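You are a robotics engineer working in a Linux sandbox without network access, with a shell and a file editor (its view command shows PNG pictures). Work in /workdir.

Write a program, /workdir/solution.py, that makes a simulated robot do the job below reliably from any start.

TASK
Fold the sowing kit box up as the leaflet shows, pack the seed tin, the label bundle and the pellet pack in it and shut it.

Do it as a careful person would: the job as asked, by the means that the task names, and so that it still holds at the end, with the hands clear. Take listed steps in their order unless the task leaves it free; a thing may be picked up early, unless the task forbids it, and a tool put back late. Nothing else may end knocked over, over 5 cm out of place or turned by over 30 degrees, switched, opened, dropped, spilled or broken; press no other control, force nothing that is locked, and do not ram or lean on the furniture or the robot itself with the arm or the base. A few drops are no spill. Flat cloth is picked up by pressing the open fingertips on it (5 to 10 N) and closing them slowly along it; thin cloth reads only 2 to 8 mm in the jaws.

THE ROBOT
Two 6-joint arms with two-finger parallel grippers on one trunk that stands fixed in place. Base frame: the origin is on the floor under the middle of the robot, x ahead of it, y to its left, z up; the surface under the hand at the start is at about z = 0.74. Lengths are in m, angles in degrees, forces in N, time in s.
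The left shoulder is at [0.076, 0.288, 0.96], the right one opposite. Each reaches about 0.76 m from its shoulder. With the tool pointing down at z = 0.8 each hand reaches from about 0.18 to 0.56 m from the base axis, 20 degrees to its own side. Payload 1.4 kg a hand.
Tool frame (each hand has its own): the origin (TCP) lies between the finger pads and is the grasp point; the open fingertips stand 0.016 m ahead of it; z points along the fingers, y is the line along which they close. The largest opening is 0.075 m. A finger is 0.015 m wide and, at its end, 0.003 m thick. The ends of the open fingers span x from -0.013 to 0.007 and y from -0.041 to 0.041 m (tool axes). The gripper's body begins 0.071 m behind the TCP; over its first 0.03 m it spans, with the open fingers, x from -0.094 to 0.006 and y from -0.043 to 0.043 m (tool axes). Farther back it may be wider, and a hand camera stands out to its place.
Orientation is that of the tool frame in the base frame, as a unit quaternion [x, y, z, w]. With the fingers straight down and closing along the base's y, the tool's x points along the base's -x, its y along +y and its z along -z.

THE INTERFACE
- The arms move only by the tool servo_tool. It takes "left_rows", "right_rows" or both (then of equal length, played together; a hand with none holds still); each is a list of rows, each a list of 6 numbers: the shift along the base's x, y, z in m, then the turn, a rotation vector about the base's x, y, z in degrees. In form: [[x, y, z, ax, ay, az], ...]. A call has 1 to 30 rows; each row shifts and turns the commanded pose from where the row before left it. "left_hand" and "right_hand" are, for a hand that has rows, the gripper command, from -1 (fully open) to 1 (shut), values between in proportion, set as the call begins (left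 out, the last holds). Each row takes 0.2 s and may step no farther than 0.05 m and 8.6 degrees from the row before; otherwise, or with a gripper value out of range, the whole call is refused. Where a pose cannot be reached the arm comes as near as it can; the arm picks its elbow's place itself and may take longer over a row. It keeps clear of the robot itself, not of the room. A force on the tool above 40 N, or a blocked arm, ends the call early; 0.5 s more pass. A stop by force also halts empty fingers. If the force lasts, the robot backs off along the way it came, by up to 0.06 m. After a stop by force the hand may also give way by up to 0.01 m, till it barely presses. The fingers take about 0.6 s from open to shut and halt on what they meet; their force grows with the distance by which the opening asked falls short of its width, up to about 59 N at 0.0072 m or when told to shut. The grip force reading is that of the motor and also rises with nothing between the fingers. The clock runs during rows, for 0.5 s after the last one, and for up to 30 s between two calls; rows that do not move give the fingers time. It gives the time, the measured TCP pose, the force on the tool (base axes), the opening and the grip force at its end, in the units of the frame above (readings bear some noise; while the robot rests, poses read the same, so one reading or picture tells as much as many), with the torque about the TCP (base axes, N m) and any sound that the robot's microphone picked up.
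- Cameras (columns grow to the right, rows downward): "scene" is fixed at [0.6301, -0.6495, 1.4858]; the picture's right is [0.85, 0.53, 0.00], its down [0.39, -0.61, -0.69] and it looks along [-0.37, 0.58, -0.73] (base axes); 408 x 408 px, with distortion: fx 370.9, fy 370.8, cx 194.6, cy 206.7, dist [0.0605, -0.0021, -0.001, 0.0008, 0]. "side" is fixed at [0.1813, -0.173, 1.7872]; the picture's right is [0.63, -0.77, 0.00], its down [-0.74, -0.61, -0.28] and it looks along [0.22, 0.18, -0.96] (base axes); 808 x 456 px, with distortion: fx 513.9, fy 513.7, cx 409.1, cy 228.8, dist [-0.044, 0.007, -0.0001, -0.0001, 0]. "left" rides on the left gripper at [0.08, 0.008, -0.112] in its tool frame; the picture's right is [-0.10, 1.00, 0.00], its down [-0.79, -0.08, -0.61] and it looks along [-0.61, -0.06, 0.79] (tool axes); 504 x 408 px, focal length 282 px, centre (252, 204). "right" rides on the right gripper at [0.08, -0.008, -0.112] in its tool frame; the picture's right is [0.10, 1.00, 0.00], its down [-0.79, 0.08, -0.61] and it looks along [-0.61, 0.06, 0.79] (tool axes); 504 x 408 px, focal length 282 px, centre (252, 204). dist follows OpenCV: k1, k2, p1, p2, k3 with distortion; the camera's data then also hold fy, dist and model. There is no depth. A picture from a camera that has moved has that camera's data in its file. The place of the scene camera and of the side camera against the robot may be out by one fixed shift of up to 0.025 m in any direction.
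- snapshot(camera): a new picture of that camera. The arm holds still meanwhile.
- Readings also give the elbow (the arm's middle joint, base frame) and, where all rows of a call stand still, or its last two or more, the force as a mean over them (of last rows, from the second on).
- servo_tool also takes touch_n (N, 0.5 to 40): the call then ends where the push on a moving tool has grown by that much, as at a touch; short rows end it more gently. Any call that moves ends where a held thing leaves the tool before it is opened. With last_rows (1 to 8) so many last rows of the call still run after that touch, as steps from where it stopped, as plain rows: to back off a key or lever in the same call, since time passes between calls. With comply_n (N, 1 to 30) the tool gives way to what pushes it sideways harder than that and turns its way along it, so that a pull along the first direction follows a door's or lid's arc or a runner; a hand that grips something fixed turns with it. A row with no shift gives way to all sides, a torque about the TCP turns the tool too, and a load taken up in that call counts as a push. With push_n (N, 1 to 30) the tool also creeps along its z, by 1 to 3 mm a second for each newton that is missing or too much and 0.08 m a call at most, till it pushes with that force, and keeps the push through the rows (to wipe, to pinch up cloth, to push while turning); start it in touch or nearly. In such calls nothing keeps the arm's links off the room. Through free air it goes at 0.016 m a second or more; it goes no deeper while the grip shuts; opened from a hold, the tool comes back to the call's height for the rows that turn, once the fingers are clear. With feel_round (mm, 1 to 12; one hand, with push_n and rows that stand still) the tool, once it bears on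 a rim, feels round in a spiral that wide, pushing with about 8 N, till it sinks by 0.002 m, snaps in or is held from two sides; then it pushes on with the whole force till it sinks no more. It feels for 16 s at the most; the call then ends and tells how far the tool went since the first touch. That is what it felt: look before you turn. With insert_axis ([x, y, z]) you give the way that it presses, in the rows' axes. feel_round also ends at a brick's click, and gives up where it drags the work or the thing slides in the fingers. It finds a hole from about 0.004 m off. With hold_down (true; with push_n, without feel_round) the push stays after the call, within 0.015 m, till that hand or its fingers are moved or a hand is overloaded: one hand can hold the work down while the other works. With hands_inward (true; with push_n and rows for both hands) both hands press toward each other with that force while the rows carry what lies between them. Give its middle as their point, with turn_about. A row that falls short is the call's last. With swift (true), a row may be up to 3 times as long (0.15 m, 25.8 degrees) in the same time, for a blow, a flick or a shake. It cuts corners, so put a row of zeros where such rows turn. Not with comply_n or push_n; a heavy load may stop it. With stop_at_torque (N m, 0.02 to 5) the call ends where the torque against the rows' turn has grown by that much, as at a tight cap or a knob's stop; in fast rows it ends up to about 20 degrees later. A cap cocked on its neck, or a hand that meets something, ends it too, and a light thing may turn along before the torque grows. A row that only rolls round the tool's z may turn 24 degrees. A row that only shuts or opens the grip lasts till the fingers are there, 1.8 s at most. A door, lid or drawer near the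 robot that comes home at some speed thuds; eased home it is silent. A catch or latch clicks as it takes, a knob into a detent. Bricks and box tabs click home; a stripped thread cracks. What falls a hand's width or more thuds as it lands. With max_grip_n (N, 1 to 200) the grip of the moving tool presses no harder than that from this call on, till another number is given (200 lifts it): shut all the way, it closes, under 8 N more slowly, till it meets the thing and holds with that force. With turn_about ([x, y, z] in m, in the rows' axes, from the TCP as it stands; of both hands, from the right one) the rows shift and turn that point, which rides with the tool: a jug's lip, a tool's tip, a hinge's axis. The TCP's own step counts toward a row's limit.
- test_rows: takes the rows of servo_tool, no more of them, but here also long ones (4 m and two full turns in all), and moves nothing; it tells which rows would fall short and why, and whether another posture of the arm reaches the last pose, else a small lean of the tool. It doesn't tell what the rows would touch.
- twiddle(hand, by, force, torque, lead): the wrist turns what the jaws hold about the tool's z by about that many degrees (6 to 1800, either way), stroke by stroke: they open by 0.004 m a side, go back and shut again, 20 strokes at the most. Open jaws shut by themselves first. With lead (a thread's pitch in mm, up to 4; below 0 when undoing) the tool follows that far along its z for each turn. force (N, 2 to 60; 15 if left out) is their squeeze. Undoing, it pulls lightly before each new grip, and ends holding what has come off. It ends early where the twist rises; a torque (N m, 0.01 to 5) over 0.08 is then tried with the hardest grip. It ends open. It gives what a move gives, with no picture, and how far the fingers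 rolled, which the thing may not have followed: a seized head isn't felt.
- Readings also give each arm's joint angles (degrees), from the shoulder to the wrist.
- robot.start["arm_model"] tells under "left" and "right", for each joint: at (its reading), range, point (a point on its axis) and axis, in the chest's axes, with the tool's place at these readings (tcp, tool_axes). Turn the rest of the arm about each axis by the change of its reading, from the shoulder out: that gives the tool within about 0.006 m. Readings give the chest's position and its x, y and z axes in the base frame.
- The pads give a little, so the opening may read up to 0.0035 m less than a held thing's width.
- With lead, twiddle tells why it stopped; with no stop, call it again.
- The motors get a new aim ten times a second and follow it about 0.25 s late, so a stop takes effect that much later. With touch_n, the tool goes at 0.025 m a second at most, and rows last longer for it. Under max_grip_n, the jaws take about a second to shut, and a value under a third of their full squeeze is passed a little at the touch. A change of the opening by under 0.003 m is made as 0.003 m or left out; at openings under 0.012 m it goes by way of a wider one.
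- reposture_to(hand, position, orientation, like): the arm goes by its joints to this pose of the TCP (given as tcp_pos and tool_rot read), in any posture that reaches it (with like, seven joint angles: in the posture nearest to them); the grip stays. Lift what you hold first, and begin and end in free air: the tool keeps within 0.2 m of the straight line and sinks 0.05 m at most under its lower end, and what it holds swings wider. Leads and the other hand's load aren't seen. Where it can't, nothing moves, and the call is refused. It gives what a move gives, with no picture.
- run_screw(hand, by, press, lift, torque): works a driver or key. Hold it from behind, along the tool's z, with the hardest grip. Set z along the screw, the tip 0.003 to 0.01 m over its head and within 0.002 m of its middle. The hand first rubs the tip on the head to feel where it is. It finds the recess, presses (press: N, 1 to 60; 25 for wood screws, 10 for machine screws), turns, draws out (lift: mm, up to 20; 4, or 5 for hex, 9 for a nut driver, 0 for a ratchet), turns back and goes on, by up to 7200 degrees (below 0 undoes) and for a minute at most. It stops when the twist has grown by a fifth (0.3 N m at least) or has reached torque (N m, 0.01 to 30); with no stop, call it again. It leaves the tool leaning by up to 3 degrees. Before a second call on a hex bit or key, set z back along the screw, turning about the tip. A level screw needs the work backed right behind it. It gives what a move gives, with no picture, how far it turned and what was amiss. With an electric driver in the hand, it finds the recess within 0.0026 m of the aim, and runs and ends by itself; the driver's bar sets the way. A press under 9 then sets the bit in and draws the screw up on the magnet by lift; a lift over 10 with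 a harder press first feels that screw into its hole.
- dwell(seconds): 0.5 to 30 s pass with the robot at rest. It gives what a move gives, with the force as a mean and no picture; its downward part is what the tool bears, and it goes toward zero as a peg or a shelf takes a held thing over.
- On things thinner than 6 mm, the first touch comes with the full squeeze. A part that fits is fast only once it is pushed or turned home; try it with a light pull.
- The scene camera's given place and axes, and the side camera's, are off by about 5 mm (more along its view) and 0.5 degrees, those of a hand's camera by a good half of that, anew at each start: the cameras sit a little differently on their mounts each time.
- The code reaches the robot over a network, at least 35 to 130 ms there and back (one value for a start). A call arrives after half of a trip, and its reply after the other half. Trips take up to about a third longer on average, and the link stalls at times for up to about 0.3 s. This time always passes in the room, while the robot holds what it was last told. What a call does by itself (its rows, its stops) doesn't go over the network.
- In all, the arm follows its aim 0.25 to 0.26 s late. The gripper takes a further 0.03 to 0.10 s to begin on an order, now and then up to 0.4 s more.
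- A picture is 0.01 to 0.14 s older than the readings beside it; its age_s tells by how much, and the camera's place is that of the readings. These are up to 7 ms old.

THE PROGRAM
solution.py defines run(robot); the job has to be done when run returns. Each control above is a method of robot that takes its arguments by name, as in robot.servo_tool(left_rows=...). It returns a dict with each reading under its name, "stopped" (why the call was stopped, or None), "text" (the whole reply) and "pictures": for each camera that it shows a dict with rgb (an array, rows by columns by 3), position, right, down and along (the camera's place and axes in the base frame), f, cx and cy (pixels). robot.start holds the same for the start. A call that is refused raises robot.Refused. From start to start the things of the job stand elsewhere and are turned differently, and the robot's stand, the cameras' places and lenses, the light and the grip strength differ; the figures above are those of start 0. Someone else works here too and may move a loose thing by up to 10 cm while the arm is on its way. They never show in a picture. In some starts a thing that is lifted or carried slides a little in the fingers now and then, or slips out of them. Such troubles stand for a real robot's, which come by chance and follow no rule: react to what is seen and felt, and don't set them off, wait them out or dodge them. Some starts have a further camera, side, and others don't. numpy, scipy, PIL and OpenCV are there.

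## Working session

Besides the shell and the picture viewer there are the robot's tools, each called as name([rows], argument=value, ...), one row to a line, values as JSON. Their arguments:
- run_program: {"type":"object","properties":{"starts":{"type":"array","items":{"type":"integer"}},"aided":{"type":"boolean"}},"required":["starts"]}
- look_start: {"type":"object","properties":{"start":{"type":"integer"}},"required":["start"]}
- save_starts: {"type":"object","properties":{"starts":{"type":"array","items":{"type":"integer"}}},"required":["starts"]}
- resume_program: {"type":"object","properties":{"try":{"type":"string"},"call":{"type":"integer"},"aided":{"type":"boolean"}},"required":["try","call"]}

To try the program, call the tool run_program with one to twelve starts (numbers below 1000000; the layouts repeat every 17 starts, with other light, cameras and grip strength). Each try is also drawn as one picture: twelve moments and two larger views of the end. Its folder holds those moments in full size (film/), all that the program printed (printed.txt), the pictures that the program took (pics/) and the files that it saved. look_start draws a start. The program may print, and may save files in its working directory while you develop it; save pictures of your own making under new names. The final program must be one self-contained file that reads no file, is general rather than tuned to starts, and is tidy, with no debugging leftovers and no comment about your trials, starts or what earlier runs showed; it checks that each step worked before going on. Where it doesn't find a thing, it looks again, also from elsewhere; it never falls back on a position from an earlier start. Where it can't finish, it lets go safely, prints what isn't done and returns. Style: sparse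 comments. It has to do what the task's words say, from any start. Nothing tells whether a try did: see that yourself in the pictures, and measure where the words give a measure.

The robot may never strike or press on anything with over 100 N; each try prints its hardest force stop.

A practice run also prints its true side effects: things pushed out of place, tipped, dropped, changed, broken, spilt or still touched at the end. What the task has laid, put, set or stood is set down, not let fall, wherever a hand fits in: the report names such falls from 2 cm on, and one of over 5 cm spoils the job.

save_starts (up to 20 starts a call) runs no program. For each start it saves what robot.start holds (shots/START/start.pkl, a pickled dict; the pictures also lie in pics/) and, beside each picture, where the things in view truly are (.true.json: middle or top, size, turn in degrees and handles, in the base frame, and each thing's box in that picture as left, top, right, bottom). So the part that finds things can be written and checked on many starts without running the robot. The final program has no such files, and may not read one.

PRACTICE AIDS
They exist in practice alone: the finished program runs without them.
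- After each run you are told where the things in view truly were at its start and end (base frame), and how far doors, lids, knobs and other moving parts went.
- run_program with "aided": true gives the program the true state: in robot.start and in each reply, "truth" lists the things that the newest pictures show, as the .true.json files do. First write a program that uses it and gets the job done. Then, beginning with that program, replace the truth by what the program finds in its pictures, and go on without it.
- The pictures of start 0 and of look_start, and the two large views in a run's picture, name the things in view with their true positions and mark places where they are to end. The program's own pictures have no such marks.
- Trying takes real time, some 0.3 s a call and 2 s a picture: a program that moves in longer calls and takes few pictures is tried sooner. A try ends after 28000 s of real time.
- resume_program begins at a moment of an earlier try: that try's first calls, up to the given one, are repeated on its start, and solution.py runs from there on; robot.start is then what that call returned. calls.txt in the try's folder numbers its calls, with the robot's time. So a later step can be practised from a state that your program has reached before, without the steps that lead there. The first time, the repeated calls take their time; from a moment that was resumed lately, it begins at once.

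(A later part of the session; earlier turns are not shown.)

```bash
cd /workdir; cat src/j_main.py src/i_look.py
```

```text
    def go_home(self):
        if self.arms.clicks > 1:
            return self.tow(self.home)
        flat = [n for n in self.box.flat() if n != 'wall top']
        spots = [s for n, s in DRAG_SPOTS if n in flat and self.on_table(vec(self.box.world(vec(*s, 0)), self.home.world(vec(*s, 0)))).min() > 0.012]
        self.shift(self.home, spots)

    def astray(self):
        return max(abs(self.box.x - self.home.x) / 0.008, abs(self.box.y - self.home.y) / 0.018, abs(wrap(self.box.yaw - self.home.yaw)) / 3.5)

    def ears(self, end, least, *arguments):
        for word in HANDS:
            name = f'{word} {end} ear'
            if self.box.angles[name] < (least if self.tries[f'turn the {name} in'] < 3 else 62):
                yield f'turn the {name} in', functools.partial(self.fold_ear, name, *arguments), [name], [f'{word} side']

    def steps(self):
        """What is still to do, in order: what it is called, the action, the creases it changes and those it may stir."""
        a, do = self.box.angles, functools.partial
        sides = [('left', -1), ('right', 1)]
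        walls = ['left side', 'right side']
        rolled = a['front wall'] > 80
        flat = bool(a['back wall'] + a['lid'] < 12)
        if a['back wall'] + a['lid'] > 170:
            return
        for name in SIZES:
            if name not in self.items and not self.calibrated and self.tries[f'find the {name}'] < 2:
                yield f'find the {name}', do(self.search, name), None, None
        for name, item in self.items.items():
            if flat and not (rolled and self.packed(name)) and self.in_the_way(item):
                yield f'put the {name} aside', do(self.put_aside, name), [], []
        if self.astray() > (1.6 if rolled else 3 if self.calibrated else 1) * max(self.slides - 2, 1):
            yield 'slide the box within reach', self.go_home, [], []
        if not self.calibrated:
            yield 'measure the blank', self.calibrate, None, None
        if not rolled:
            for name in walls:
                if a[name] < 11:
                    yield f'lift the {name}', do(self.lift_edge, name, [0, 0.03, -0.03]), [name], []
            for word, s in sides:
                name, holds = f'{word} side', [(s * x, y) for y in (0.03, -0.03, 0.06, -0.06, 0.1, -0.1) for x in (-0.01, -0.04)]
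                if a[name] < (40 if max(a[f'{word} front ear'], a[f'{word} back ear']) > 30 else 86 if self.tries[f'fold the {name} up'] < 3 else 65):
                    yield f'fold the {name} up', do(self.fold_over, name, 168, [0, 0.03, -0.03], holds, 12), family(name), []
            if sum(a[name] for name in FRONT) < 11:
                yield 'lift the inner wall', do(self.lift_edge, 'inner wall', [0, 0.02, -0.02]), ['inner wall'], FRONT[:1]
            yield from self.ears('front', 62, 155, [(0, 0.06), (0, 0.1), (0, 0.15), (0, 0.2)])
            yield from self.ears('back', 82, 160, [(0, -0.1), (0, -0.15)] if a['front wall'] < 10 else FLOOR, 20)
            down = a['front wall'] < 30 and a['wall top'] + a['inner wall'] < 75
            for name in walls:
                if name not in self.righted and (a[name] < 78 or not down):
                    yield f'push the {name} upright', do(self.right_side, name, INSIDE + [(0, 0.1), (0, 0.15)]), [], family(name)
            if down:
                yield 'fold the front wall up', do(self.raise_front, INSIDE), ['front wall', 'inner wall'], walls
            yield 'roll the front wall over the ears', do(self.roll_front, INSIDE), FRONT, walls
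        if self.arms.clicks < 2 and self.tries['click the tabs home'] < 4:
            yield 'click the tabs home', self.seat_front, FRONT, []
        if a['back wall'] < 15:
            yield from self.ears('back', 80, 160, FLOOR + [(0, 0.18)] * flat, 20)
        if flat:
            for word, s in sides:
                name = f'{word} lid wing'
                if a[name] < 11:
                    yield f'lift the {name}', do(self.lift_edge, name, [-s * 0.013, s * 0.012]), [name], []
            if a['lid flap'] < 11:
                yield 'lift the lid flap', do(self.lift_edge, 'lid flap', [0, 0.02, -0.02]), ['lid flap'], []
            for word, s in sides:
                name, holds = f'{word} lid wing', [(s * x, y) for y in (0.135, 0.16, 0.11) for x in (-0.06, -0.035, 0)]
                if a[name] < 90:
                    yield f'fold the {name} in', do(self.fold_over, name, 176, [-s * 0.013, s * 0.012], holds, 12), [name], []
            if a['lid flap'] < 45:
                yield 'fold the lid flap in', do(self.fold_over, 'lid flap', 120, [0, 0.03, -0.03], [(0, 0.14), (0, 0.16), (0, 0.11)]), ['lid flap'], []
            yield 'lift the lid', do(self.lift_lid, FLOOR), ['back wall', 'lid'], ['lid flap']
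        if a['back wall'] < 22 or not self.tries['fold the back wall up']:
            yield 'fold the back wall up', do(self.raise_back, FLOOR), ['back wall', 'lid'], ['lid flap']
        for name in SIZES:
            if name not in self.items:
                yield f'find the {name}', do(self.search, name), None, None
            if not self.packed(name):
                yield f'pack the {name}', do(self.pack, name), [], ['base']
        yield 'shut the lid', self.shut_lid, ['back wall', 'lid', 'lid flap'], []

    def recover(self):
        """Lets go of whatever the hands hold and takes them up out of the way."""
        arms = self.arms
        arms.fleeing, self.holder = True, None
        for hand in HANDS:
            with contextlib.suppress(Trouble):
                q = arms.joints(hand)
                p, R = fk(hand, q)
                arms.move(hand, q, step=0.02)
                if arms.reading[hand + '_grip_force'] > 4 and arms.width(hand) > 0.002:
                    if self.taken and p[2] > TABLE + 0.02:
                        with contextlib.suppress(Trouble):
                            arms.move(hand, moved(hand, q, (TABLE + 0.012 - p[2]) * EZ), step=0.005, touch_n=6)
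                        q = arms.joints(hand)
                    arms.jaws(hand, min(arms.width(hand) + (0.012 if self.taken else 0.045), WIDE))
                if p[2] < TABLE + 0.12:
                    back = moved(hand, q, -0.05 * R[:, 2])
                    arms.move(hand, [back, moved(hand, back, 0.05 * EZ)], step=0.015)
        for hand in HANDS:
            with contextlib.suppress(Trouble):
                self.park(hand)
        arms.fleeing = False

    def work(self):
        self.survey()
        tries = self.tries
        while step := next(self.steps(), None):
            self.doing, action, changed, loose = step
            tries[self.doing] += 1
            self.slides = self.slides + 1 if action == self.go_home else 0
            if tries[self.doing] > (30 if self.slides else 10):
                raise Trouble('every try failed')
            self.attempt = 1 if self.slides else tries[self.doing]
            say('STEP', self.doing, tries[self.doing])
            try:
                action()
            except OutOfReach as trouble:
                say('REACH', trouble)
                if self.astray() < 1:
                    self.home = self.homes()[tries[self.doing] % 5]
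                changed, loose = [], []
                try:
                    self.go_home()
                except Trouble:
                    self.recover()
            except Trouble as trouble:
                say('TROUBLE', trouble)
                self.recover()
            self.attempt = 1
            if changed is not None:
                self.look(changed, [n for n in loose if n != 'base'])
        for hand in HANDS:
            self.park(hand)


def run(robot):
    job = Job(robot)
    try:
        job.work()
    except Trouble as trouble:
        job.recover()
        print(f'Not done: could not {job.doing} ({trouble}), nor what follows it.')

    def view(self, hand, target, azimuth, elevation, distance, heading=0, width=0):
        """Takes a picture of a place from about this direction."""
        swing, rise, share, spin = grid((0, -15, 15, -30, 30), (0, -8, 8, 16), (1, 0.9, 0.8, 0.7), range(-45, 46, 15))
        frame = leaning(azimuth + swing, 90 - elevation - rise, heading + spin)
        R = frame @ rot(EY, 21)
        q, margin = ik(hand, target - frame[..., 2] * (distance * share)[:, None] - R @ self.eyes.mounts[hand][0], R)
        cost = 0.15 * np.abs(swing) + 0.4 * np.abs(rise) + 40 * (1 - share) + 0.1 * np.abs(spin)
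        keywords = dict(width=WIDE, slabs=self.box.slabs(), tip=-0.1)
        q = self.choose([(c, hand, a[None], m + 8 * (m > 6), keywords, a) for c, a, m in zip(cost, q, margin)], 'a viewpoint')
        self.travel(hand, q, width, rest=2)
        return self.eyes.take(hand)

    def note_items(self, views, names=SIZES, leeway=0.0):
        """Notes where things are seen, unless that is about where they were, and forgets those in whose place bare table shows."""

        def allowed(place):
            return self.on_table(place) > -0.04 and self.leaflet.gap(np.r_[place, 0][None]) > 0

        for name in names:
            seen = self.eyes.spot(views, name, self.box, allowed)
            if seen:
                if name not in self.items or np.linalg.norm(seen.place - self.items[name].place) >= leeway:
                    self.items[name] = seen
            elif name in self.items and not self.packed(name):
                top = self.items[name].points()[16:]
                if any(sample(v.table.astype('f4'), v.project((top + top.mean(0)) / 2)).mean() > 0.8 for v in views):
                    del self.items[name]

    def survey(self):
        """Finds the blank, the errors of arms and cameras, the table, the leaflet and the things."""
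        eyes, views = self.eyes, []
        for hand in HANDS:
            self.park(OTHER[hand])
            y = 0.04 + 0.2 * SIDE[hand]
            first = View(hand, self.arms.robot.start['pictures'][hand], eyes.mounts[hand], WIDE, np.zeros(2, 'f4'))
            views += [self.view(hand, vec(0.44, y, TABLE), 180, 65, 0.45, 0, WIDE), self.view(hand, vec(0.56, y, TABLE), 180, 55, 0.52, 0, WIDE)]
            eyes.sight_fingers(views[-2:] + [first])
            views += [self.view(hand, vec(0.4, y + d, TABLE), 180, 82, 0.4, heading) for d, heading in ((0.08, 80), (-0.08, -80))]
        for view in views:
            eyes.place(view)
        self.box, score = eyes.locate(views[::4] + views[2::4], self.box, (0.16, 0.3), 180, 0.02)
        say('locate', round(score, 2))
        self.park('left')
        views.append(self.view('right', self.box.world(vec(0, 0.02, 0)), -110, 55, 0.42, 45))
        self.box = eyes.calibrate(views[:4] + views[:3:-1], self.box)
        self.table = find_table(views, self.box)
        self.leaflet = find_leaflet(views) or self.leaflet
        self.note_items(views)
        self.home = self.homes()[0]

    def homes(self):
        """Poses in which both hands get at all of the box, and no flap ends just at the table's edge."""
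        yaw, y = (0, -0.04) if abs(self.box.yaw) < 90 else (180, 0.06)
        xs = np.arange(0.1, 0.45, 0.002)
        near = xs[np.argmax(self.on_table(np.c_[xs, 0 * xs + y]) > 0)]
        x = max(near + 0.154, 0.385) if near < 0.264 else max(near + 0.1, 0.372)
        return [Box(x + dx, y + dy, yaw + turn) for dx, dy, turn in ((0, 0, 0), (0, 0.03, 0), (-0.012, -0.02, 0), (0, 0, 10), (0, 0, -10))]

    def calibrate(self):
        """Refines the errors of arms and cameras where the work is done."""
        views = []
        for hand in HANDS:
            self.park(OTHER[hand])
            middle = self.box.world(vec(0, 0.06, 0)) + 0.08 * SIDE[hand] * EY
            for azimuth, elevation, distance, heading in ((180, 70, 0.38, 0), (100, 55, 0.3, -70), (-110, 65, 0.3, 70), (150, 80, 0.27, 0)):
                views.append(self.view(hand, middle, SIDE[hand] * azimuth, elevation, distance, SIDE[hand] * heading))
        self.box, self.calibrated = self.eyes.calibrate(views, self.box), True

    def look(self, changed=(), loose=()):
        """Finds the box, these creases and the things anew."""
        self.let_go()
        self.taken = None
        names = list(changed) + list(loose) or list(PANELS)
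        corners = np.vstack([self.box.corners(n) for c in names for n in family(c)])
        target = (corners.min(0) + corners.max(0)) / 2
        views = []
        for hand in sorted(HANDS, key=lambda h: self.arms.pose(h)[0][2]):
            views.append(self.view(hand, target, 125 * SIDE[hand], 52, 0.4))
        self.relocate(self.eyes.track(views, self.box, list(changed), list(loose)))
        if self.box.angles['front wall'] > 80:
            self.box = self.box.bent(ROLLED)
        self.note_items(views, leeway=0.024)

    def search(self, name):
        """Looks all over the table for a thing."""
        for hand, x, y, heading in (('right', 0.5, -0.2, 0), ('right', 0.4, -0.25, 80), ('right', 0.62, -0.15, -40), ('right', 0.35, -0.1, -80),
                                    ('left', 0.45, 0.2, 0), ('left', 0.4, 0.35, 80), ('left', 0.55, 0.05, -60)):
            self.park(OTHER[hand])
            self.note_items([self.view(hand, vec(x, y, TABLE), 180, 90 - 70 * (x - 0.2), 0.45, heading)])
            if name in self.items:
                return
```

```bash
cd /workdir; cat src/d_eyes.py
```

```text
FINGERTIPS = vec((0.0062, -0.0391, 0.0145), (0.0062, 0.0391, 0.0145))
ZEROS, SHIFT, TILT, CAMERA_SHIFT, CAMERA_TURN = slice(0, 6), slice(6, 9), slice(9, 11), slice(11, 14), slice(14, 17)
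RIG_SPREAD = vec(0.7, 0.5, 0.5, 2.5, 2, 2.5, 15, 15, 15, 0.3, 0.3, 2.5, 2.5, 2.5, 0.3, 0.3, 0.3)
RIG_SIZE = 2 * len(RIG_SPREAD)
SURPRISE = 400
PLAY = vec(0.16, 0.12, 0.08, 0.17, 0.22, 0.25)


def sample(image, uv):
    at = (uv.reshape(len(uv), -1, 2) - 0.5).astype('f4')
    return cv2.remap(image, at, None, cv2.INTER_LINEAR).reshape(uv.shape[:-1] + image.shape[2:])


def outline_points(step=0.006):
    """For each panel: points along its edges, their outward directions, points all over it, its bounds, and which edges are cut."""
    marks = {}
    for name, (_, _, _, outline) in PANELS.items():
        rows = []
        for a, b in zip(outline, np.roll(outline, -1, 0)):
            out = unit(vec(b[1] - a[1], a[0] - b[0]))
            out *= np.sign(out @ (a - outline.mean(0)))
            n = int(np.linalg.norm(b - a) / step)
            rows += [(*(a + (b - a) * (k + 0.5) / n), 0, *out, 0) for k in range(n)]
        rows = np.array(rows)
        tabs = (rows[:, 1] < -0.177) & (np.abs(np.abs(rows[:, 0]) - 0.046) < 0.02)
        inner = grid(*[np.linspace(lo, hi, 2 * int((hi - lo) / 0.013) + 3)[1::2] for lo, hi in zip(outline.min(0), outline.max(0))]).T
        hull = ConvexHull(outline).equations
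        inner = inner[(inner @ hull[:, :2].T + hull[:, 2] < -0.002).all(1)]
        creases = [panel[1:3] for child, panel in PANELS.items() if panel[0] and name in (child, panel[0])]
        cut = np.all([np.abs((rows[:, :3] - crease) @ out) > 0.001 for crease, out in creases], axis=0)
        marks[name] = rows[~tabs, :3], rows[~tabs, 3:], np.c_[inner, np.full(len(inner), CARD / 2)], hull, cut[~tabs]
    return marks


MARKS = outline_points()


def family(name):
    """A panel and all that hang on it."""
    return [name] + [n for child, panel in PANELS.items() if panel[0] == name for n in family(child)]


def swing(name):
    return np.arange(-60 if 'ear' in name else 0, 125, 4)


def blocked(box, eye, points, names=PANELS, ahead=0.0):
    """Whether these panels cross each line of sight more than so far ahead of its point."""
    rays = points - eye
    limit = 1 - ahead / np.linalg.norm(rays, axis=1)
    hit = np.zeros(len(points), bool)
    for name in names:
        R, t = box.frames()[name]
        origin, local, hull = (eye - t) @ R, rays @ R, MARKS[name][3]
        along = (CARD / 2 - origin[2]) / (local[:, 2] + 1e-12)
        crossing = origin[:2] + along[:, None] * local[:, :2]
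        hit |= (along < limit) & (along > 0) & ((crossing @ hull[:, :2].T + hull[:, 2]).max(1) < 0)
    return hit


def masked(image, uv):
    """The sum of an image over the convex hull of these pixels."""
    low = np.maximum(np.floor(uv.min(0)), 0).astype(int)
    window = image[low[1]:max(int(uv[:, 1].max()) + 1, 0), low[0]:max(int(uv[:, 0].max()) + 1, 0)]
    if not window.size:
        return 0.0
    fine = 4 if window.size < 3000 else 1
    mask = np.zeros((fine * window.shape[0], fine * window.shape[1]), 'u1')
    cv2.fillConvexPoly(mask, cv2.convexHull((((uv - low) * fine - 0.5) * 8).astype('i4')), 255, shift=3)
    return float((cv2.resize(mask, window.shape[::-1], interpolation=cv2.INTER_AREA) * window).sum()) / 255


class View:
    """A picture from a hand's camera. Colours are judged against the tint that the table has in that camera."""

    def __init__(self, hand, picture, mount, width, tint=None):
        self.hand, self.f, self.centre = hand, picture['f'], vec(picture['cx'], picture['cy'])
        tool = camera_axes(picture) @ mount[1].T
        self.joints = ik(hand, picture['position'] - tool @ mount[0], tool, NOMINAL)[0]
        self.play = np.zeros(6)
        self.rgb = np.asarray(picture['rgb'], 'f4') + 3
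        self.place, self.axes = mount
        self.free = np.ones(self.rgb.shape[:2], 'f4')
        shape = hand_points(hand, round(width, 3))
        shape = shape[(shape[:, 0] < 0.009) & (shape[:, 2] > -0.09)]
        fingers = [shape[(shape[:, 1] * s >= 0) & (shape[:, 2] > -0.06)] for s in (-1, 1)]
        for part in fingers + [shape[shape[:, 2] < -0.06] * (1, 1.1, 1)]:
            cv2.fillConvexPoly(self.free, cv2.convexHull(self.project(part).astype('i4')), 0)
        self.free = cv2.erode(self.free, np.ones((13, 13)))
        free = self.free > 0
        red, green, blue = cv2.split(cv2.GaussianBlur(self.rgb, (0, 0), 0.7))
        hue = np.log(np.dstack([red / blue, green * green / (red * blue)]))
        if tint is None:
            lit = hue[free & (green > 85) & (blue < 245)]
            tint = np.median(lit[lit[:, 0] < np.percentile(lit[:, 0], 3) + 0.18], axis=0)
        self.tint, (self.warm, leaf) = tint, cv2.split(hue - tint)
        self.table = free & (self.warm < 0.14) & (leaf < 0.25) & (green > 45) & (blue < 245)
        self.brown = free & (self.warm > np.where(red > 250, 0.28, 0.42)) & (leaf > -0.2) & (leaf < 0.3)
        self.white = free & ~self.table & ~self.brown & (np.abs(leaf) < 0.2) & (blue > 130)
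        self.glare = free & ~self.table & (green > 238)
        self.keys = {'seed tin': free & (leaf > 0.3) & (self.warm < 0.35) & (green > 25),
                     'label bundle': free & (leaf < -0.2) & (self.warm > 0.8),
                     'pellet pack': free & (leaf > np.where(self.glare, 0.19, 0.3)) & (self.warm > 0.45)}
        self.card = self.brown.astype('f4') - self.table
        self.sides = self.card - self.white
        self.gradient = np.dstack(np.gradient(cv2.GaussianBlur(np.log(green), (0, 0), 0.6))[::-1])

    def project(self, points):
        p = (points - self.place) @ self.axes
        return p[..., :2] / np.maximum(p[..., 2:], 0.01) * self.f + self.centre

    def rays(self, uv):
        return np.c_[(uv - self.centre) / self.f, np.ones(len(uv))] @ self.axes.T

    def ground(self, uv, z):
        rays = self.rays(uv)
        return self.place + rays * (z - self.place[2]) / np.minimum(rays[:, 2:], -0.01)

    def slope(self, points, normals):
        """How the picture of each point moves along a normal as the point moves."""
        depth = (points - self.place) @ self.axes[:, 2]
        along = ((self.project(points) - self.centre) * normals).sum(1)
        return np.c_[self.f * normals, -along] @ self.axes.T / depth[:, None]

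    def edges(self, box, names):
        """The visible edge points of these panels: places, pixels, normals, panels, which have no card beyond, which are cut."""
        parts = []
        for name in names:
            (R, t), (points, out, _, _, cut) = box.frames()[name], MARKS[name]
            points, along = points @ R.T + t, np.c_[-out[:, 1], out[:, 0], out[:, 2]] @ R.T
            parts.append((points, along, out @ R.T, np.tile(R[:, 2], (len(out), 1)), np.full(len(out), name, object), cut))
        points, along, out, up, owner, cut = map(np.concatenate, zip(*parts))
        normals = unit((self.project(points + 0.001 * along) - self.project(points))[:, ::-1] * (1, -1) + 1e-9)
        slope = self.slope(points, normals)
        sign = np.sign((slope * out).sum(1, keepdims=True))
        normals, slope = normals * sign, slope * sign
        points = points + CARD * up * ((slope * up).sum(1, keepdims=True) > 0)
        uv = self.project(points)
        seen = (sample(self.free, uv) > 0.9) & ~blocked(box, self.place, points, ahead=0.008)
        beyond = points + 3.5 * slope / (slope * slope).sum(1, keepdims=True)
        return points[seen], uv[seen], normals[seen], owner[seen], ~blocked(box, self.place, beyond[seen], ahead=-1), cut[seen]

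    def rims(self, box, names, reach):
        """Where card meets table near these panels' outline: places, how they move the picture, misses in pixels, panels."""
        points, uv, normals, owner, outer, _ = self.edges(box, names)
        if not outer.any():
            return np.zeros((0, 3)), np.zeros((0, 3)), np.zeros(0), owner[:0]
        points, uv, normals, owner = points[outer], uv[outer], normals[outer], owner[outer]
        steps = np.arange(-reach - 2.5, reach + 2.6, 0.5)
        line = uv[:, None] + steps[:, None] * normals[:, None]
        card, warm = sample(self.sides, line), sample(self.warm, line)
        drop = warm[:, 3:-7] - warm[:, 7:-3]
        strength = np.where((card[:, :-10] > 0.5) & (card[:, 10:] < -0.5), drop * (1 - 0.4 * (steps[5:-5] / reach) ** 2), 0)
        i, k = np.arange(len(uv)), np.clip(strength.argmax(1), 1, strength.shape[1] - 2)
        a, b, c = drop[i, k - 1], drop[i, k], drop[i, k + 1]
        miss = steps[k + 5] - 0.35 + 0.5 * np.clip(0.5 * (a - c) / np.minimum(a - 2 * b + c, -1e-6), -1, 1)
        found = strength[i, k] > 0.1
        return points[found], self.slope(points[found], normals[found]), miss[found], owner[found]

    def cover(self, box):
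        mask = np.zeros(self.free.shape, 'u1')
        for name in PANELS:
            cv2.fillConvexPoly(mask, cv2.convexHull((self.project(box.corners(name)) * 8 - 4).astype('i4')), 1, shift=3)
        return mask > 0

    def agreement(self, box, names):
        """How well the box covers the card that is seen, and these panels' cut edges lie on edges of the picture."""
        score = float(self.sides[self.cover(box)].sum())
        if not names:
            return score
        _, uv, normals, _, _, cut = self.edges(box, names)
        if cut.any():
            contrast = np.abs((sample(self.gradient, uv[cut]) * normals[cut]).sum(1))
            score += 25 * (np.minimum(contrast / 0.06, 1) - 0.3).sum()
        return score

    def evidence(self, name, box):
        """Pictures of what speaks for and against a thing, each with the share of its length that it bears on."""
        key = self.keys[name]
        if name == 'label bundle':
            return [(0.95, (key | self.brown & ~self.cover(box)).astype('f4') - self.table), (0.22, 4 * key - 2 * self.free)]
        pale = self.white if name == 'seed tin' else 0.5 * self.glare
        return [(1.0, np.maximum(key, pale).astype('f4') - self.table - (self.brown & ~self.glare))]


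def camera_axes(picture):
    return Rot.from_matrix(np.c_[picture['right'], picture['down'], picture['along']]).as_matrix()


def turning(axis, point):
    """The twist of a turn by one degree."""
    return np.radians(np.r_[axis, np.cross(point, axis)])


class Eyes:
    """The hand cameras. The rig holds, for each arm, the errors of its build and of its camera's mount (degrees and mm)."""

    def __init__(self, arms):
        self.arms, self.mounts, self.tints = arms, {}, {}
        self.rig, self.certainty = np.zeros(RIG_SIZE), np.diag(np.tile(RIG_SPREAD, 2) ** -2.0)
        sag = self.certainty @ np.tile(-0.7 * (np.arange(len(RIG_SPREAD)) == TILT.start + 1), 2)
        for hand in HANDS:
            (p, R), picture = arms.read(hand), arms.reading['pictures'][hand]
            self.mounts[hand] = (picture['position'] - p) @ R, R.T @ camera_axes(picture)
            # Whatever an arm's errors, its readings are about right straight ahead of its shoulder.
            ahead = shoulder(hand) + (0.29, 0, -0.08)
            twists = self.pose(hand, ik(hand, ahead, DOWN)[0])[2]
            twists[CAMERA_SHIFT.start:] = 0
            J = (np.cross(twists[:, :3], ahead) + twists[:, 3:]) / 0.002
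            self.certainty[self.part(hand), self.part(hand)] += J @ J.T
        self.rig = self.known = np.linalg.solve(self.certainty, sag)

    @staticmethod
    def part(hand):
        return slice(0, RIG_SIZE // 2) if hand == 'left' else slice(RIG_SIZE // 2, RIG_SIZE)

    def builds(self):
        errors = zip(HANDS, self.rig.reshape(2, -1))
        return {h: (NOMINAL[h][0] + e[SHIFT] / 1000, rot(EX, e[TILT][0]) @ rot(EY, e[TILT][1]), e[ZEROS]) for h, e in errors}

    def take(self, hand):
        picture = self.arms.call('snapshot', camera=hand)['pictures'][hand]
        view = View(hand, picture, self.mounts[hand], self.arms.width(hand), self.tints.get(hand))
        self.tints[hand] = view.tint
        self.place(view)
        return view

    def pose(self, hand, q):
        """A camera's true place and axes, and the twists by which the rig's errors move it."""
        error, (place, axes) = self.rig[self.part(hand)], self.mounts[hand]
        p, R, points, joints = chain(hand, q, self.builds())
        place = p + R @ (place + error[CAMERA_SHIFT] / 1000)
        twists = [*map(turning, joints, points), *np.eye(6)[3:] / 1000, turning(EX, points[0]), turning(EY, points[0]),
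                  *np.c_[0 * R, R.T / 1000], *[turning(a, place) for a in R.T]]
        return place, R @ Rot.from_rotvec(error[CAMERA_TURN], degrees=True).as_matrix() @ axes, np.array(twists)

    def place(self, view):
        view.place, view.axes, twists = self.pose(view.hand, view.joints + view.play)
        return twists

    def sight_fingers(self, views):
        """Corrects a camera's mount by where it shows the open fingertips."""
        view, part = views[0], self.part(views[0].hand)
        place, axes = view.place, view.axes = self.mounts[view.hand]
        light = np.max([v.rgb.max(2) for v in views], axis=0)
        for tip, (u, v) in zip(FINGERTIPS, view.project(FINGERTIPS).astype(int)):
            window = cv2.resize(light[v - 22:v + 22, u - 22:u + 22], None, fx=4, fy=4)
            dark, bright = np.percentile(window[-30:], 15), np.median(window[:20])
            labels = cv2.connectedComponents((window < (dark + bright) / 2).astype('u1'))[1]
            rows, columns = np.nonzero(labels == np.bincount(labels[-1], labels[-1] > 0).argmax())
            if bright > 1.4 * dark and rows.min() > 0:
                top = rows < rows.min() + 12
                seen = vec(u - 22, v - 22) + (vec(columns[top].mean(), rows[top].mean()) + 0.5) / 4
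                slope, J = view.slope(np.tile(tip, (2, 1)), np.eye(2)), np.zeros((2, RIG_SIZE))
                J[:, part.start + CAMERA_SHIFT.start:part.stop] = -np.c_[slope / 1000, np.radians(np.cross(tip - place, slope))]
                miss = seen - view.project(tip) - J @ self.rig
                if miss @ np.linalg.solve(np.eye(2) + J @ np.linalg.solve(self.certainty, J.T), miss) < 16:
                    self.certainty += J.T @ J
                    self.rig = self.known = self.rig + np.linalg.solve(self.certainty, J.T @ miss)
        self.place(view)

    def locate(self, views, box, reach, turn, step=0.012):
        """The pose near a guess at which the box best covers the card that is seen, and how well it does."""
        spots = grid(np.arange(-0.16, 0.17, 0.02), np.arange(-0.21, 0.35, 0.02), [0]).T
        inner = np.vstack([MARKS[n][2][::2] @ R.T + t for n, (R, t) in box.frames().items()])
        spots = box.world(spots[cdist(spots[:, :2], box.local(inner)[:, :2]).min(1) < 0.035])
        points = np.vstack([inner, spots])
        labels = [np.r_[np.ones(len(inner)), -1.0 * ~blocked(box, v.place, spots, ahead=-1)] for v in views]
        shifts = grid(*[np.arange(-r, r + step / 2, step) for r in np.broadcast_to(reach, 2)], [0]).T
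        best = -np.inf, box
        for yaw in box.yaw + np.arange(-turn, turn + 1, 500 * step):
            moved = Box(box.x, box.y, yaw).world(box.local(points)) + shifts[:, None]
            scores = sum(sample(v.card, v.project(moved)) @ label for v, label in zip(views, labels))
            x, y, _ = shifts[np.argmax(scores)]
            best = max(best, (scores.max(), Box(box.x + x, box.y + y, wrap(yaw), box.angles)), key=lambda b: b[0])
        return best[1], best[0] / len(points)

    def fit(self, views, box, reaches, creases=(), names=PANELS, calibrate=False):
        """Fits the box's pose, these creases (name -> spread), the joints' play and maybe the rig to the card's outline."""
        creases, start = dict(creases), box
        rig = slice(3 + len(creases), 3 + len(creases) + RIG_SIZE)
        spread = np.r_[0.05, 0.05, 15, list(creases.values()), np.ones(RIG_SIZE), np.tile(PLAY, len(views))]
        prior = np.diag(spread ** -2.0)
        prior[rig, rig] = self.certainty * (1 if calibrate else 1e6)
        x = np.r_[np.zeros(rig.start), (self.rig - self.known) * calibrate, np.ravel([v.play for v in views])]
        for reach in reaches:
            rows, misses = [], []
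            for i, view in enumerate(views):
                twists = self.place(view)
                points, slope, miss, owner = view.rims(box, names, reach)
                moments, J = np.c_[np.cross(points, slope), slope], np.zeros((len(miss), len(x)))
                J[:, :3] = np.c_[slope[:, :2], moments @ turning(EZ, vec(box.x, box.y, 0))]
                for k, name in enumerate(creases):
                    J[:, 3 + k] = moments @ turning(*box.hinge(name)[::-1]) * np.isin(owner, family(name))
                J[:, rig][:, self.part(view.hand)] = -moments @ twists.T
                J[:, rig.stop + 6 * i:][:, ZEROS] = -moments @ twists[ZEROS].T
                rows.append(J)
                misses.append(miss)
            J, miss, step = np.vstack(rows), np.concatenate(misses), np.zeros(len(x))
            for scale in np.geomspace(reach, max(reach / 6, 0.6), 5):
                weight = 1 / (1 + ((miss - J @ step) / scale) ** 2) / max(scale, 0.8) ** 2
                certainty = J.T @ (J * weight[:, None]) + prior
                step = np.linalg.solve(certainty, J.T @ (weight * miss) - prior @ x)
            x += step
            box = Box(start.x + x[0], start.y + x[1], start.yaw + x[2], start.angles)
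            box = box.bent({n: start.angles[n] + a for n, a in zip(creases, x[3:])})
            self.rig = self.known + x[rig] if calibrate else self.rig
            for view, play in zip(views, x[rig.stop:].reshape(-1, 6)):
                view.play = play.copy()
                self.place(view)
        return box, np.linalg.inv(certainty)[rig, rig]

    def calibrate(self, views, box):
        """Finds the arms' errors from views of the flat blank, taking them in one by one."""
        for n in range(1, len(views) + 1):
            box, _ = self.fit(views[:n], box, (32, 20, 12, 6), calibrate=True)
        box, spread = self.fit(views, box, (4, 3, 2), calibrate=True)
        self.known, self.certainty = self.rig, np.linalg.inv(spread)
        MEASURED.update(self.builds())
        return box

    def scan(self, views, box, names, angles, gain=0):
        """The best of these angles for these creases. With a gain, the outline alone must show it to be better by so much."""
        states = [box] + [box.bent(dict(zip(names, a))) for a in np.reshape(angles, (-1, len(names)))]
        scores = vec(*[sum(v.agreement(s, [] if gain else family(names[0])) for v in views) for s in states])
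        return states[np.argmax(scores)] if scores.max() > scores[0] + gain else box

    def trace(self, views, box, changed, loose):
        """Fits the box from a pose near the true one. The changed creases may have any angle, the loose ones a little more or less."""
        steady = [n for n in PANELS if not any(n in family(c) for c in changed)]
        box = self.fit(views, box, (24, 12, 6, 3), names=steady)[0]
        for _ in range(2):
            for pair in (('back wall', 'lid'), ('front wall', 'inner wall')):
                if set(pair) <= set(changed):
                    box = self.scan(views, box, pair, grid(range(0, 97, 8), range(0, 113, 8)).T)
            for name in changed:
                box = self.scan(views, box, [name], swing(name))
        nudges = vec(-1, 1, -2, 2, -4, 4, -6, 6, -9, 9)
        pairs = [(a, b) for a in changed + loose for b in changed + loose if b in family(a)[1:] and 'ear' not in b]
        for names in (pairs + [[name] for name in changed + loose]) * 3:
            box = self.scan(views, box, names, vec(*[box.angles[n] for n in names]) + np.outer(nudges, (1, -1)[:len(names)]))
        return self.fit(views, box, (3, 2), dict.fromkeys(changed + loose, 1.5))[0]

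    def track(self, views, box, changed, loose):
        """The box as these views show it, even if it has been moved or other creases have been bent."""

        def score(state):
            return sum(v.agreement(state, PANELS) for v in views)

        best = self.trace(views, box, changed, loose)
        for guess in (box, best):
            found = self.locate(views, guess, 0.108, 30)[0]
            if np.hypot(found.x - best.x, found.y - best.y) > 0.014 or abs(wrap(found.yaw - best.yaw)) > 7:
                best = max(best, self.trace(views, found, changed, loose), key=score)
        for name in PANELS:
            if name not in changed + ['base', 'wall top']:
                bent = self.scan(views, best, [name], swing(name), SURPRISE)
                if bent is not best:
                    say('   surprise', name, round(best.angles[name]), round(bent.angles[name]), round(score(bent) - score(best)))
                    best = self.trace(views, bent, changed, loose + [name])
        return best

    def spot(self, views, name, box, allowed):
        """Finds a thing by its colour and fits its outline, or returns None."""
        evidence, seeds, best = [v.evidence(name, box) for v in views], [], (0.45, None)
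        for view in views:
            _, _, stats, centres = cv2.connectedComponentsWithStats(cv2.dilate(view.keys[name].astype('u1'), np.ones((3, 3))))
            for place in view.ground(centres[1:][stats[1:, 4] > 40] + 0.5, TABLE + 0.014):
                if allowed(place) and all(np.linalg.norm(place - s) > 0.02 for s in seeds):
                    seeds.append(place)
        for x, y, _ in seeds:
            z = TABLE + CARD * (slab_gap(vec((x, y, TABLE)), box.slabs()) < 0.002)

            def fits(pose):
                item = Item(name, (*pose[:2], z), pose[2])
                return [sum(masked(image, v.project(item.points(share))) for share, image in e) for v, e in zip(views, evidence)]

            pose = max((vec(x, y, a) for a in range(0, 180, 15)), key=lambda p: sum(fits(p)))
            moves = np.r_[[[0, 0, 0]], np.eye(3), -np.eye(3)] * (1, 1, 1000)
            for step in np.repeat((0.008, 0.004, 0.002, 0.001, 0.0005), 3):
                pose = max(pose + step * moves, key=lambda p: sum(fits(p)))
            item = Item(name, (*pose[:2], z), pose[2])
            areas = [cv2.contourArea(cv2.convexHull(v.project(item.points()).astype('f4'))) for v in views]
            best = max(best, ((np.array(fits(pose)) / (np.array(areas) + 50)).max(), item), key=lambda b: b[0])
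        return best[1]


def plan_view(views, step=0.004):
    """The table's plane in cells, and for each view which of them look like table, card or paper, and which it sees."""
    x, y = np.meshgrid(np.arange(0.1, 0.95, step), np.arange(-0.7, 0.7, step), indexing='ij')
    cells = np.dstack([x, y, 0 * x + TABLE])
    return cells, [np.moveaxis(sample(np.dstack([v.table, v.brown, v.white, v.free]).astype('f4'), v.project(cells)) > 0.5, 2, 0) for v in views]


def find_table(views, box):
    """Half-planes that bound the part of the table top that was seen."""
    cells, layers = plan_view(views)
    votes = sum(2.0 * table - seen for table, _, _, seen in layers)
    top = cv2.morphologyEx((votes > 0).astype('u1'), cv2.MORPH_OPEN, np.ones((5, 5)))
    top |= slab_gap(cells[..., None, :], box.slabs()) < 0.012
    _, labels, stats, _ = cv2.connectedComponentsWithStats(top)
    inside = (labels == 1 + np.argmax(stats[1:, 4])) & (votes > 0)
    return ConvexHull(cells[inside][:, :2]).equations


def find_leaflet(views):
    """The leaflet's foot is the nearest long line along which the table gives way to white paper."""
    cells, layers = plan_view(views)
    foot = np.any([table[:-5] & table[1:-4] & ~table[2:-3] & white[4:-1] & white[5:] for table, _, white, _ in layers], axis=0)
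    points, lines = cells[2:-3][foot], []
    for angle in np.arange(-40, 40.5, 1):
        across, along = (points @ rot(EZ, angle))[:, :2].T
        for offset in np.arange(0.35, 0.9, 0.003):
            on = np.unique(np.round(along[np.abs(across - offset) < 0.005] / 0.004)) * 0.004
            run = max(np.split(on, np.flatnonzero(np.diff(on) > 0.05) + 1), key=len)
            if len(run) > 30:
                ends = vec((offset, run[0], TABLE), (offset, max(run[-1], run[0] + LEAFLET_WIDTH), TABLE)) @ rot(EZ, angle).T
                lines.append((len(run), ends))
    if lines:
        nearest = min(ends[:, 0].mean() for _, ends in lines)
        return Leaflet(*max((line for line in lines if line[1][:, 0].mean() < nearest + 0.06), key=lambda line: line[0])[1])
```

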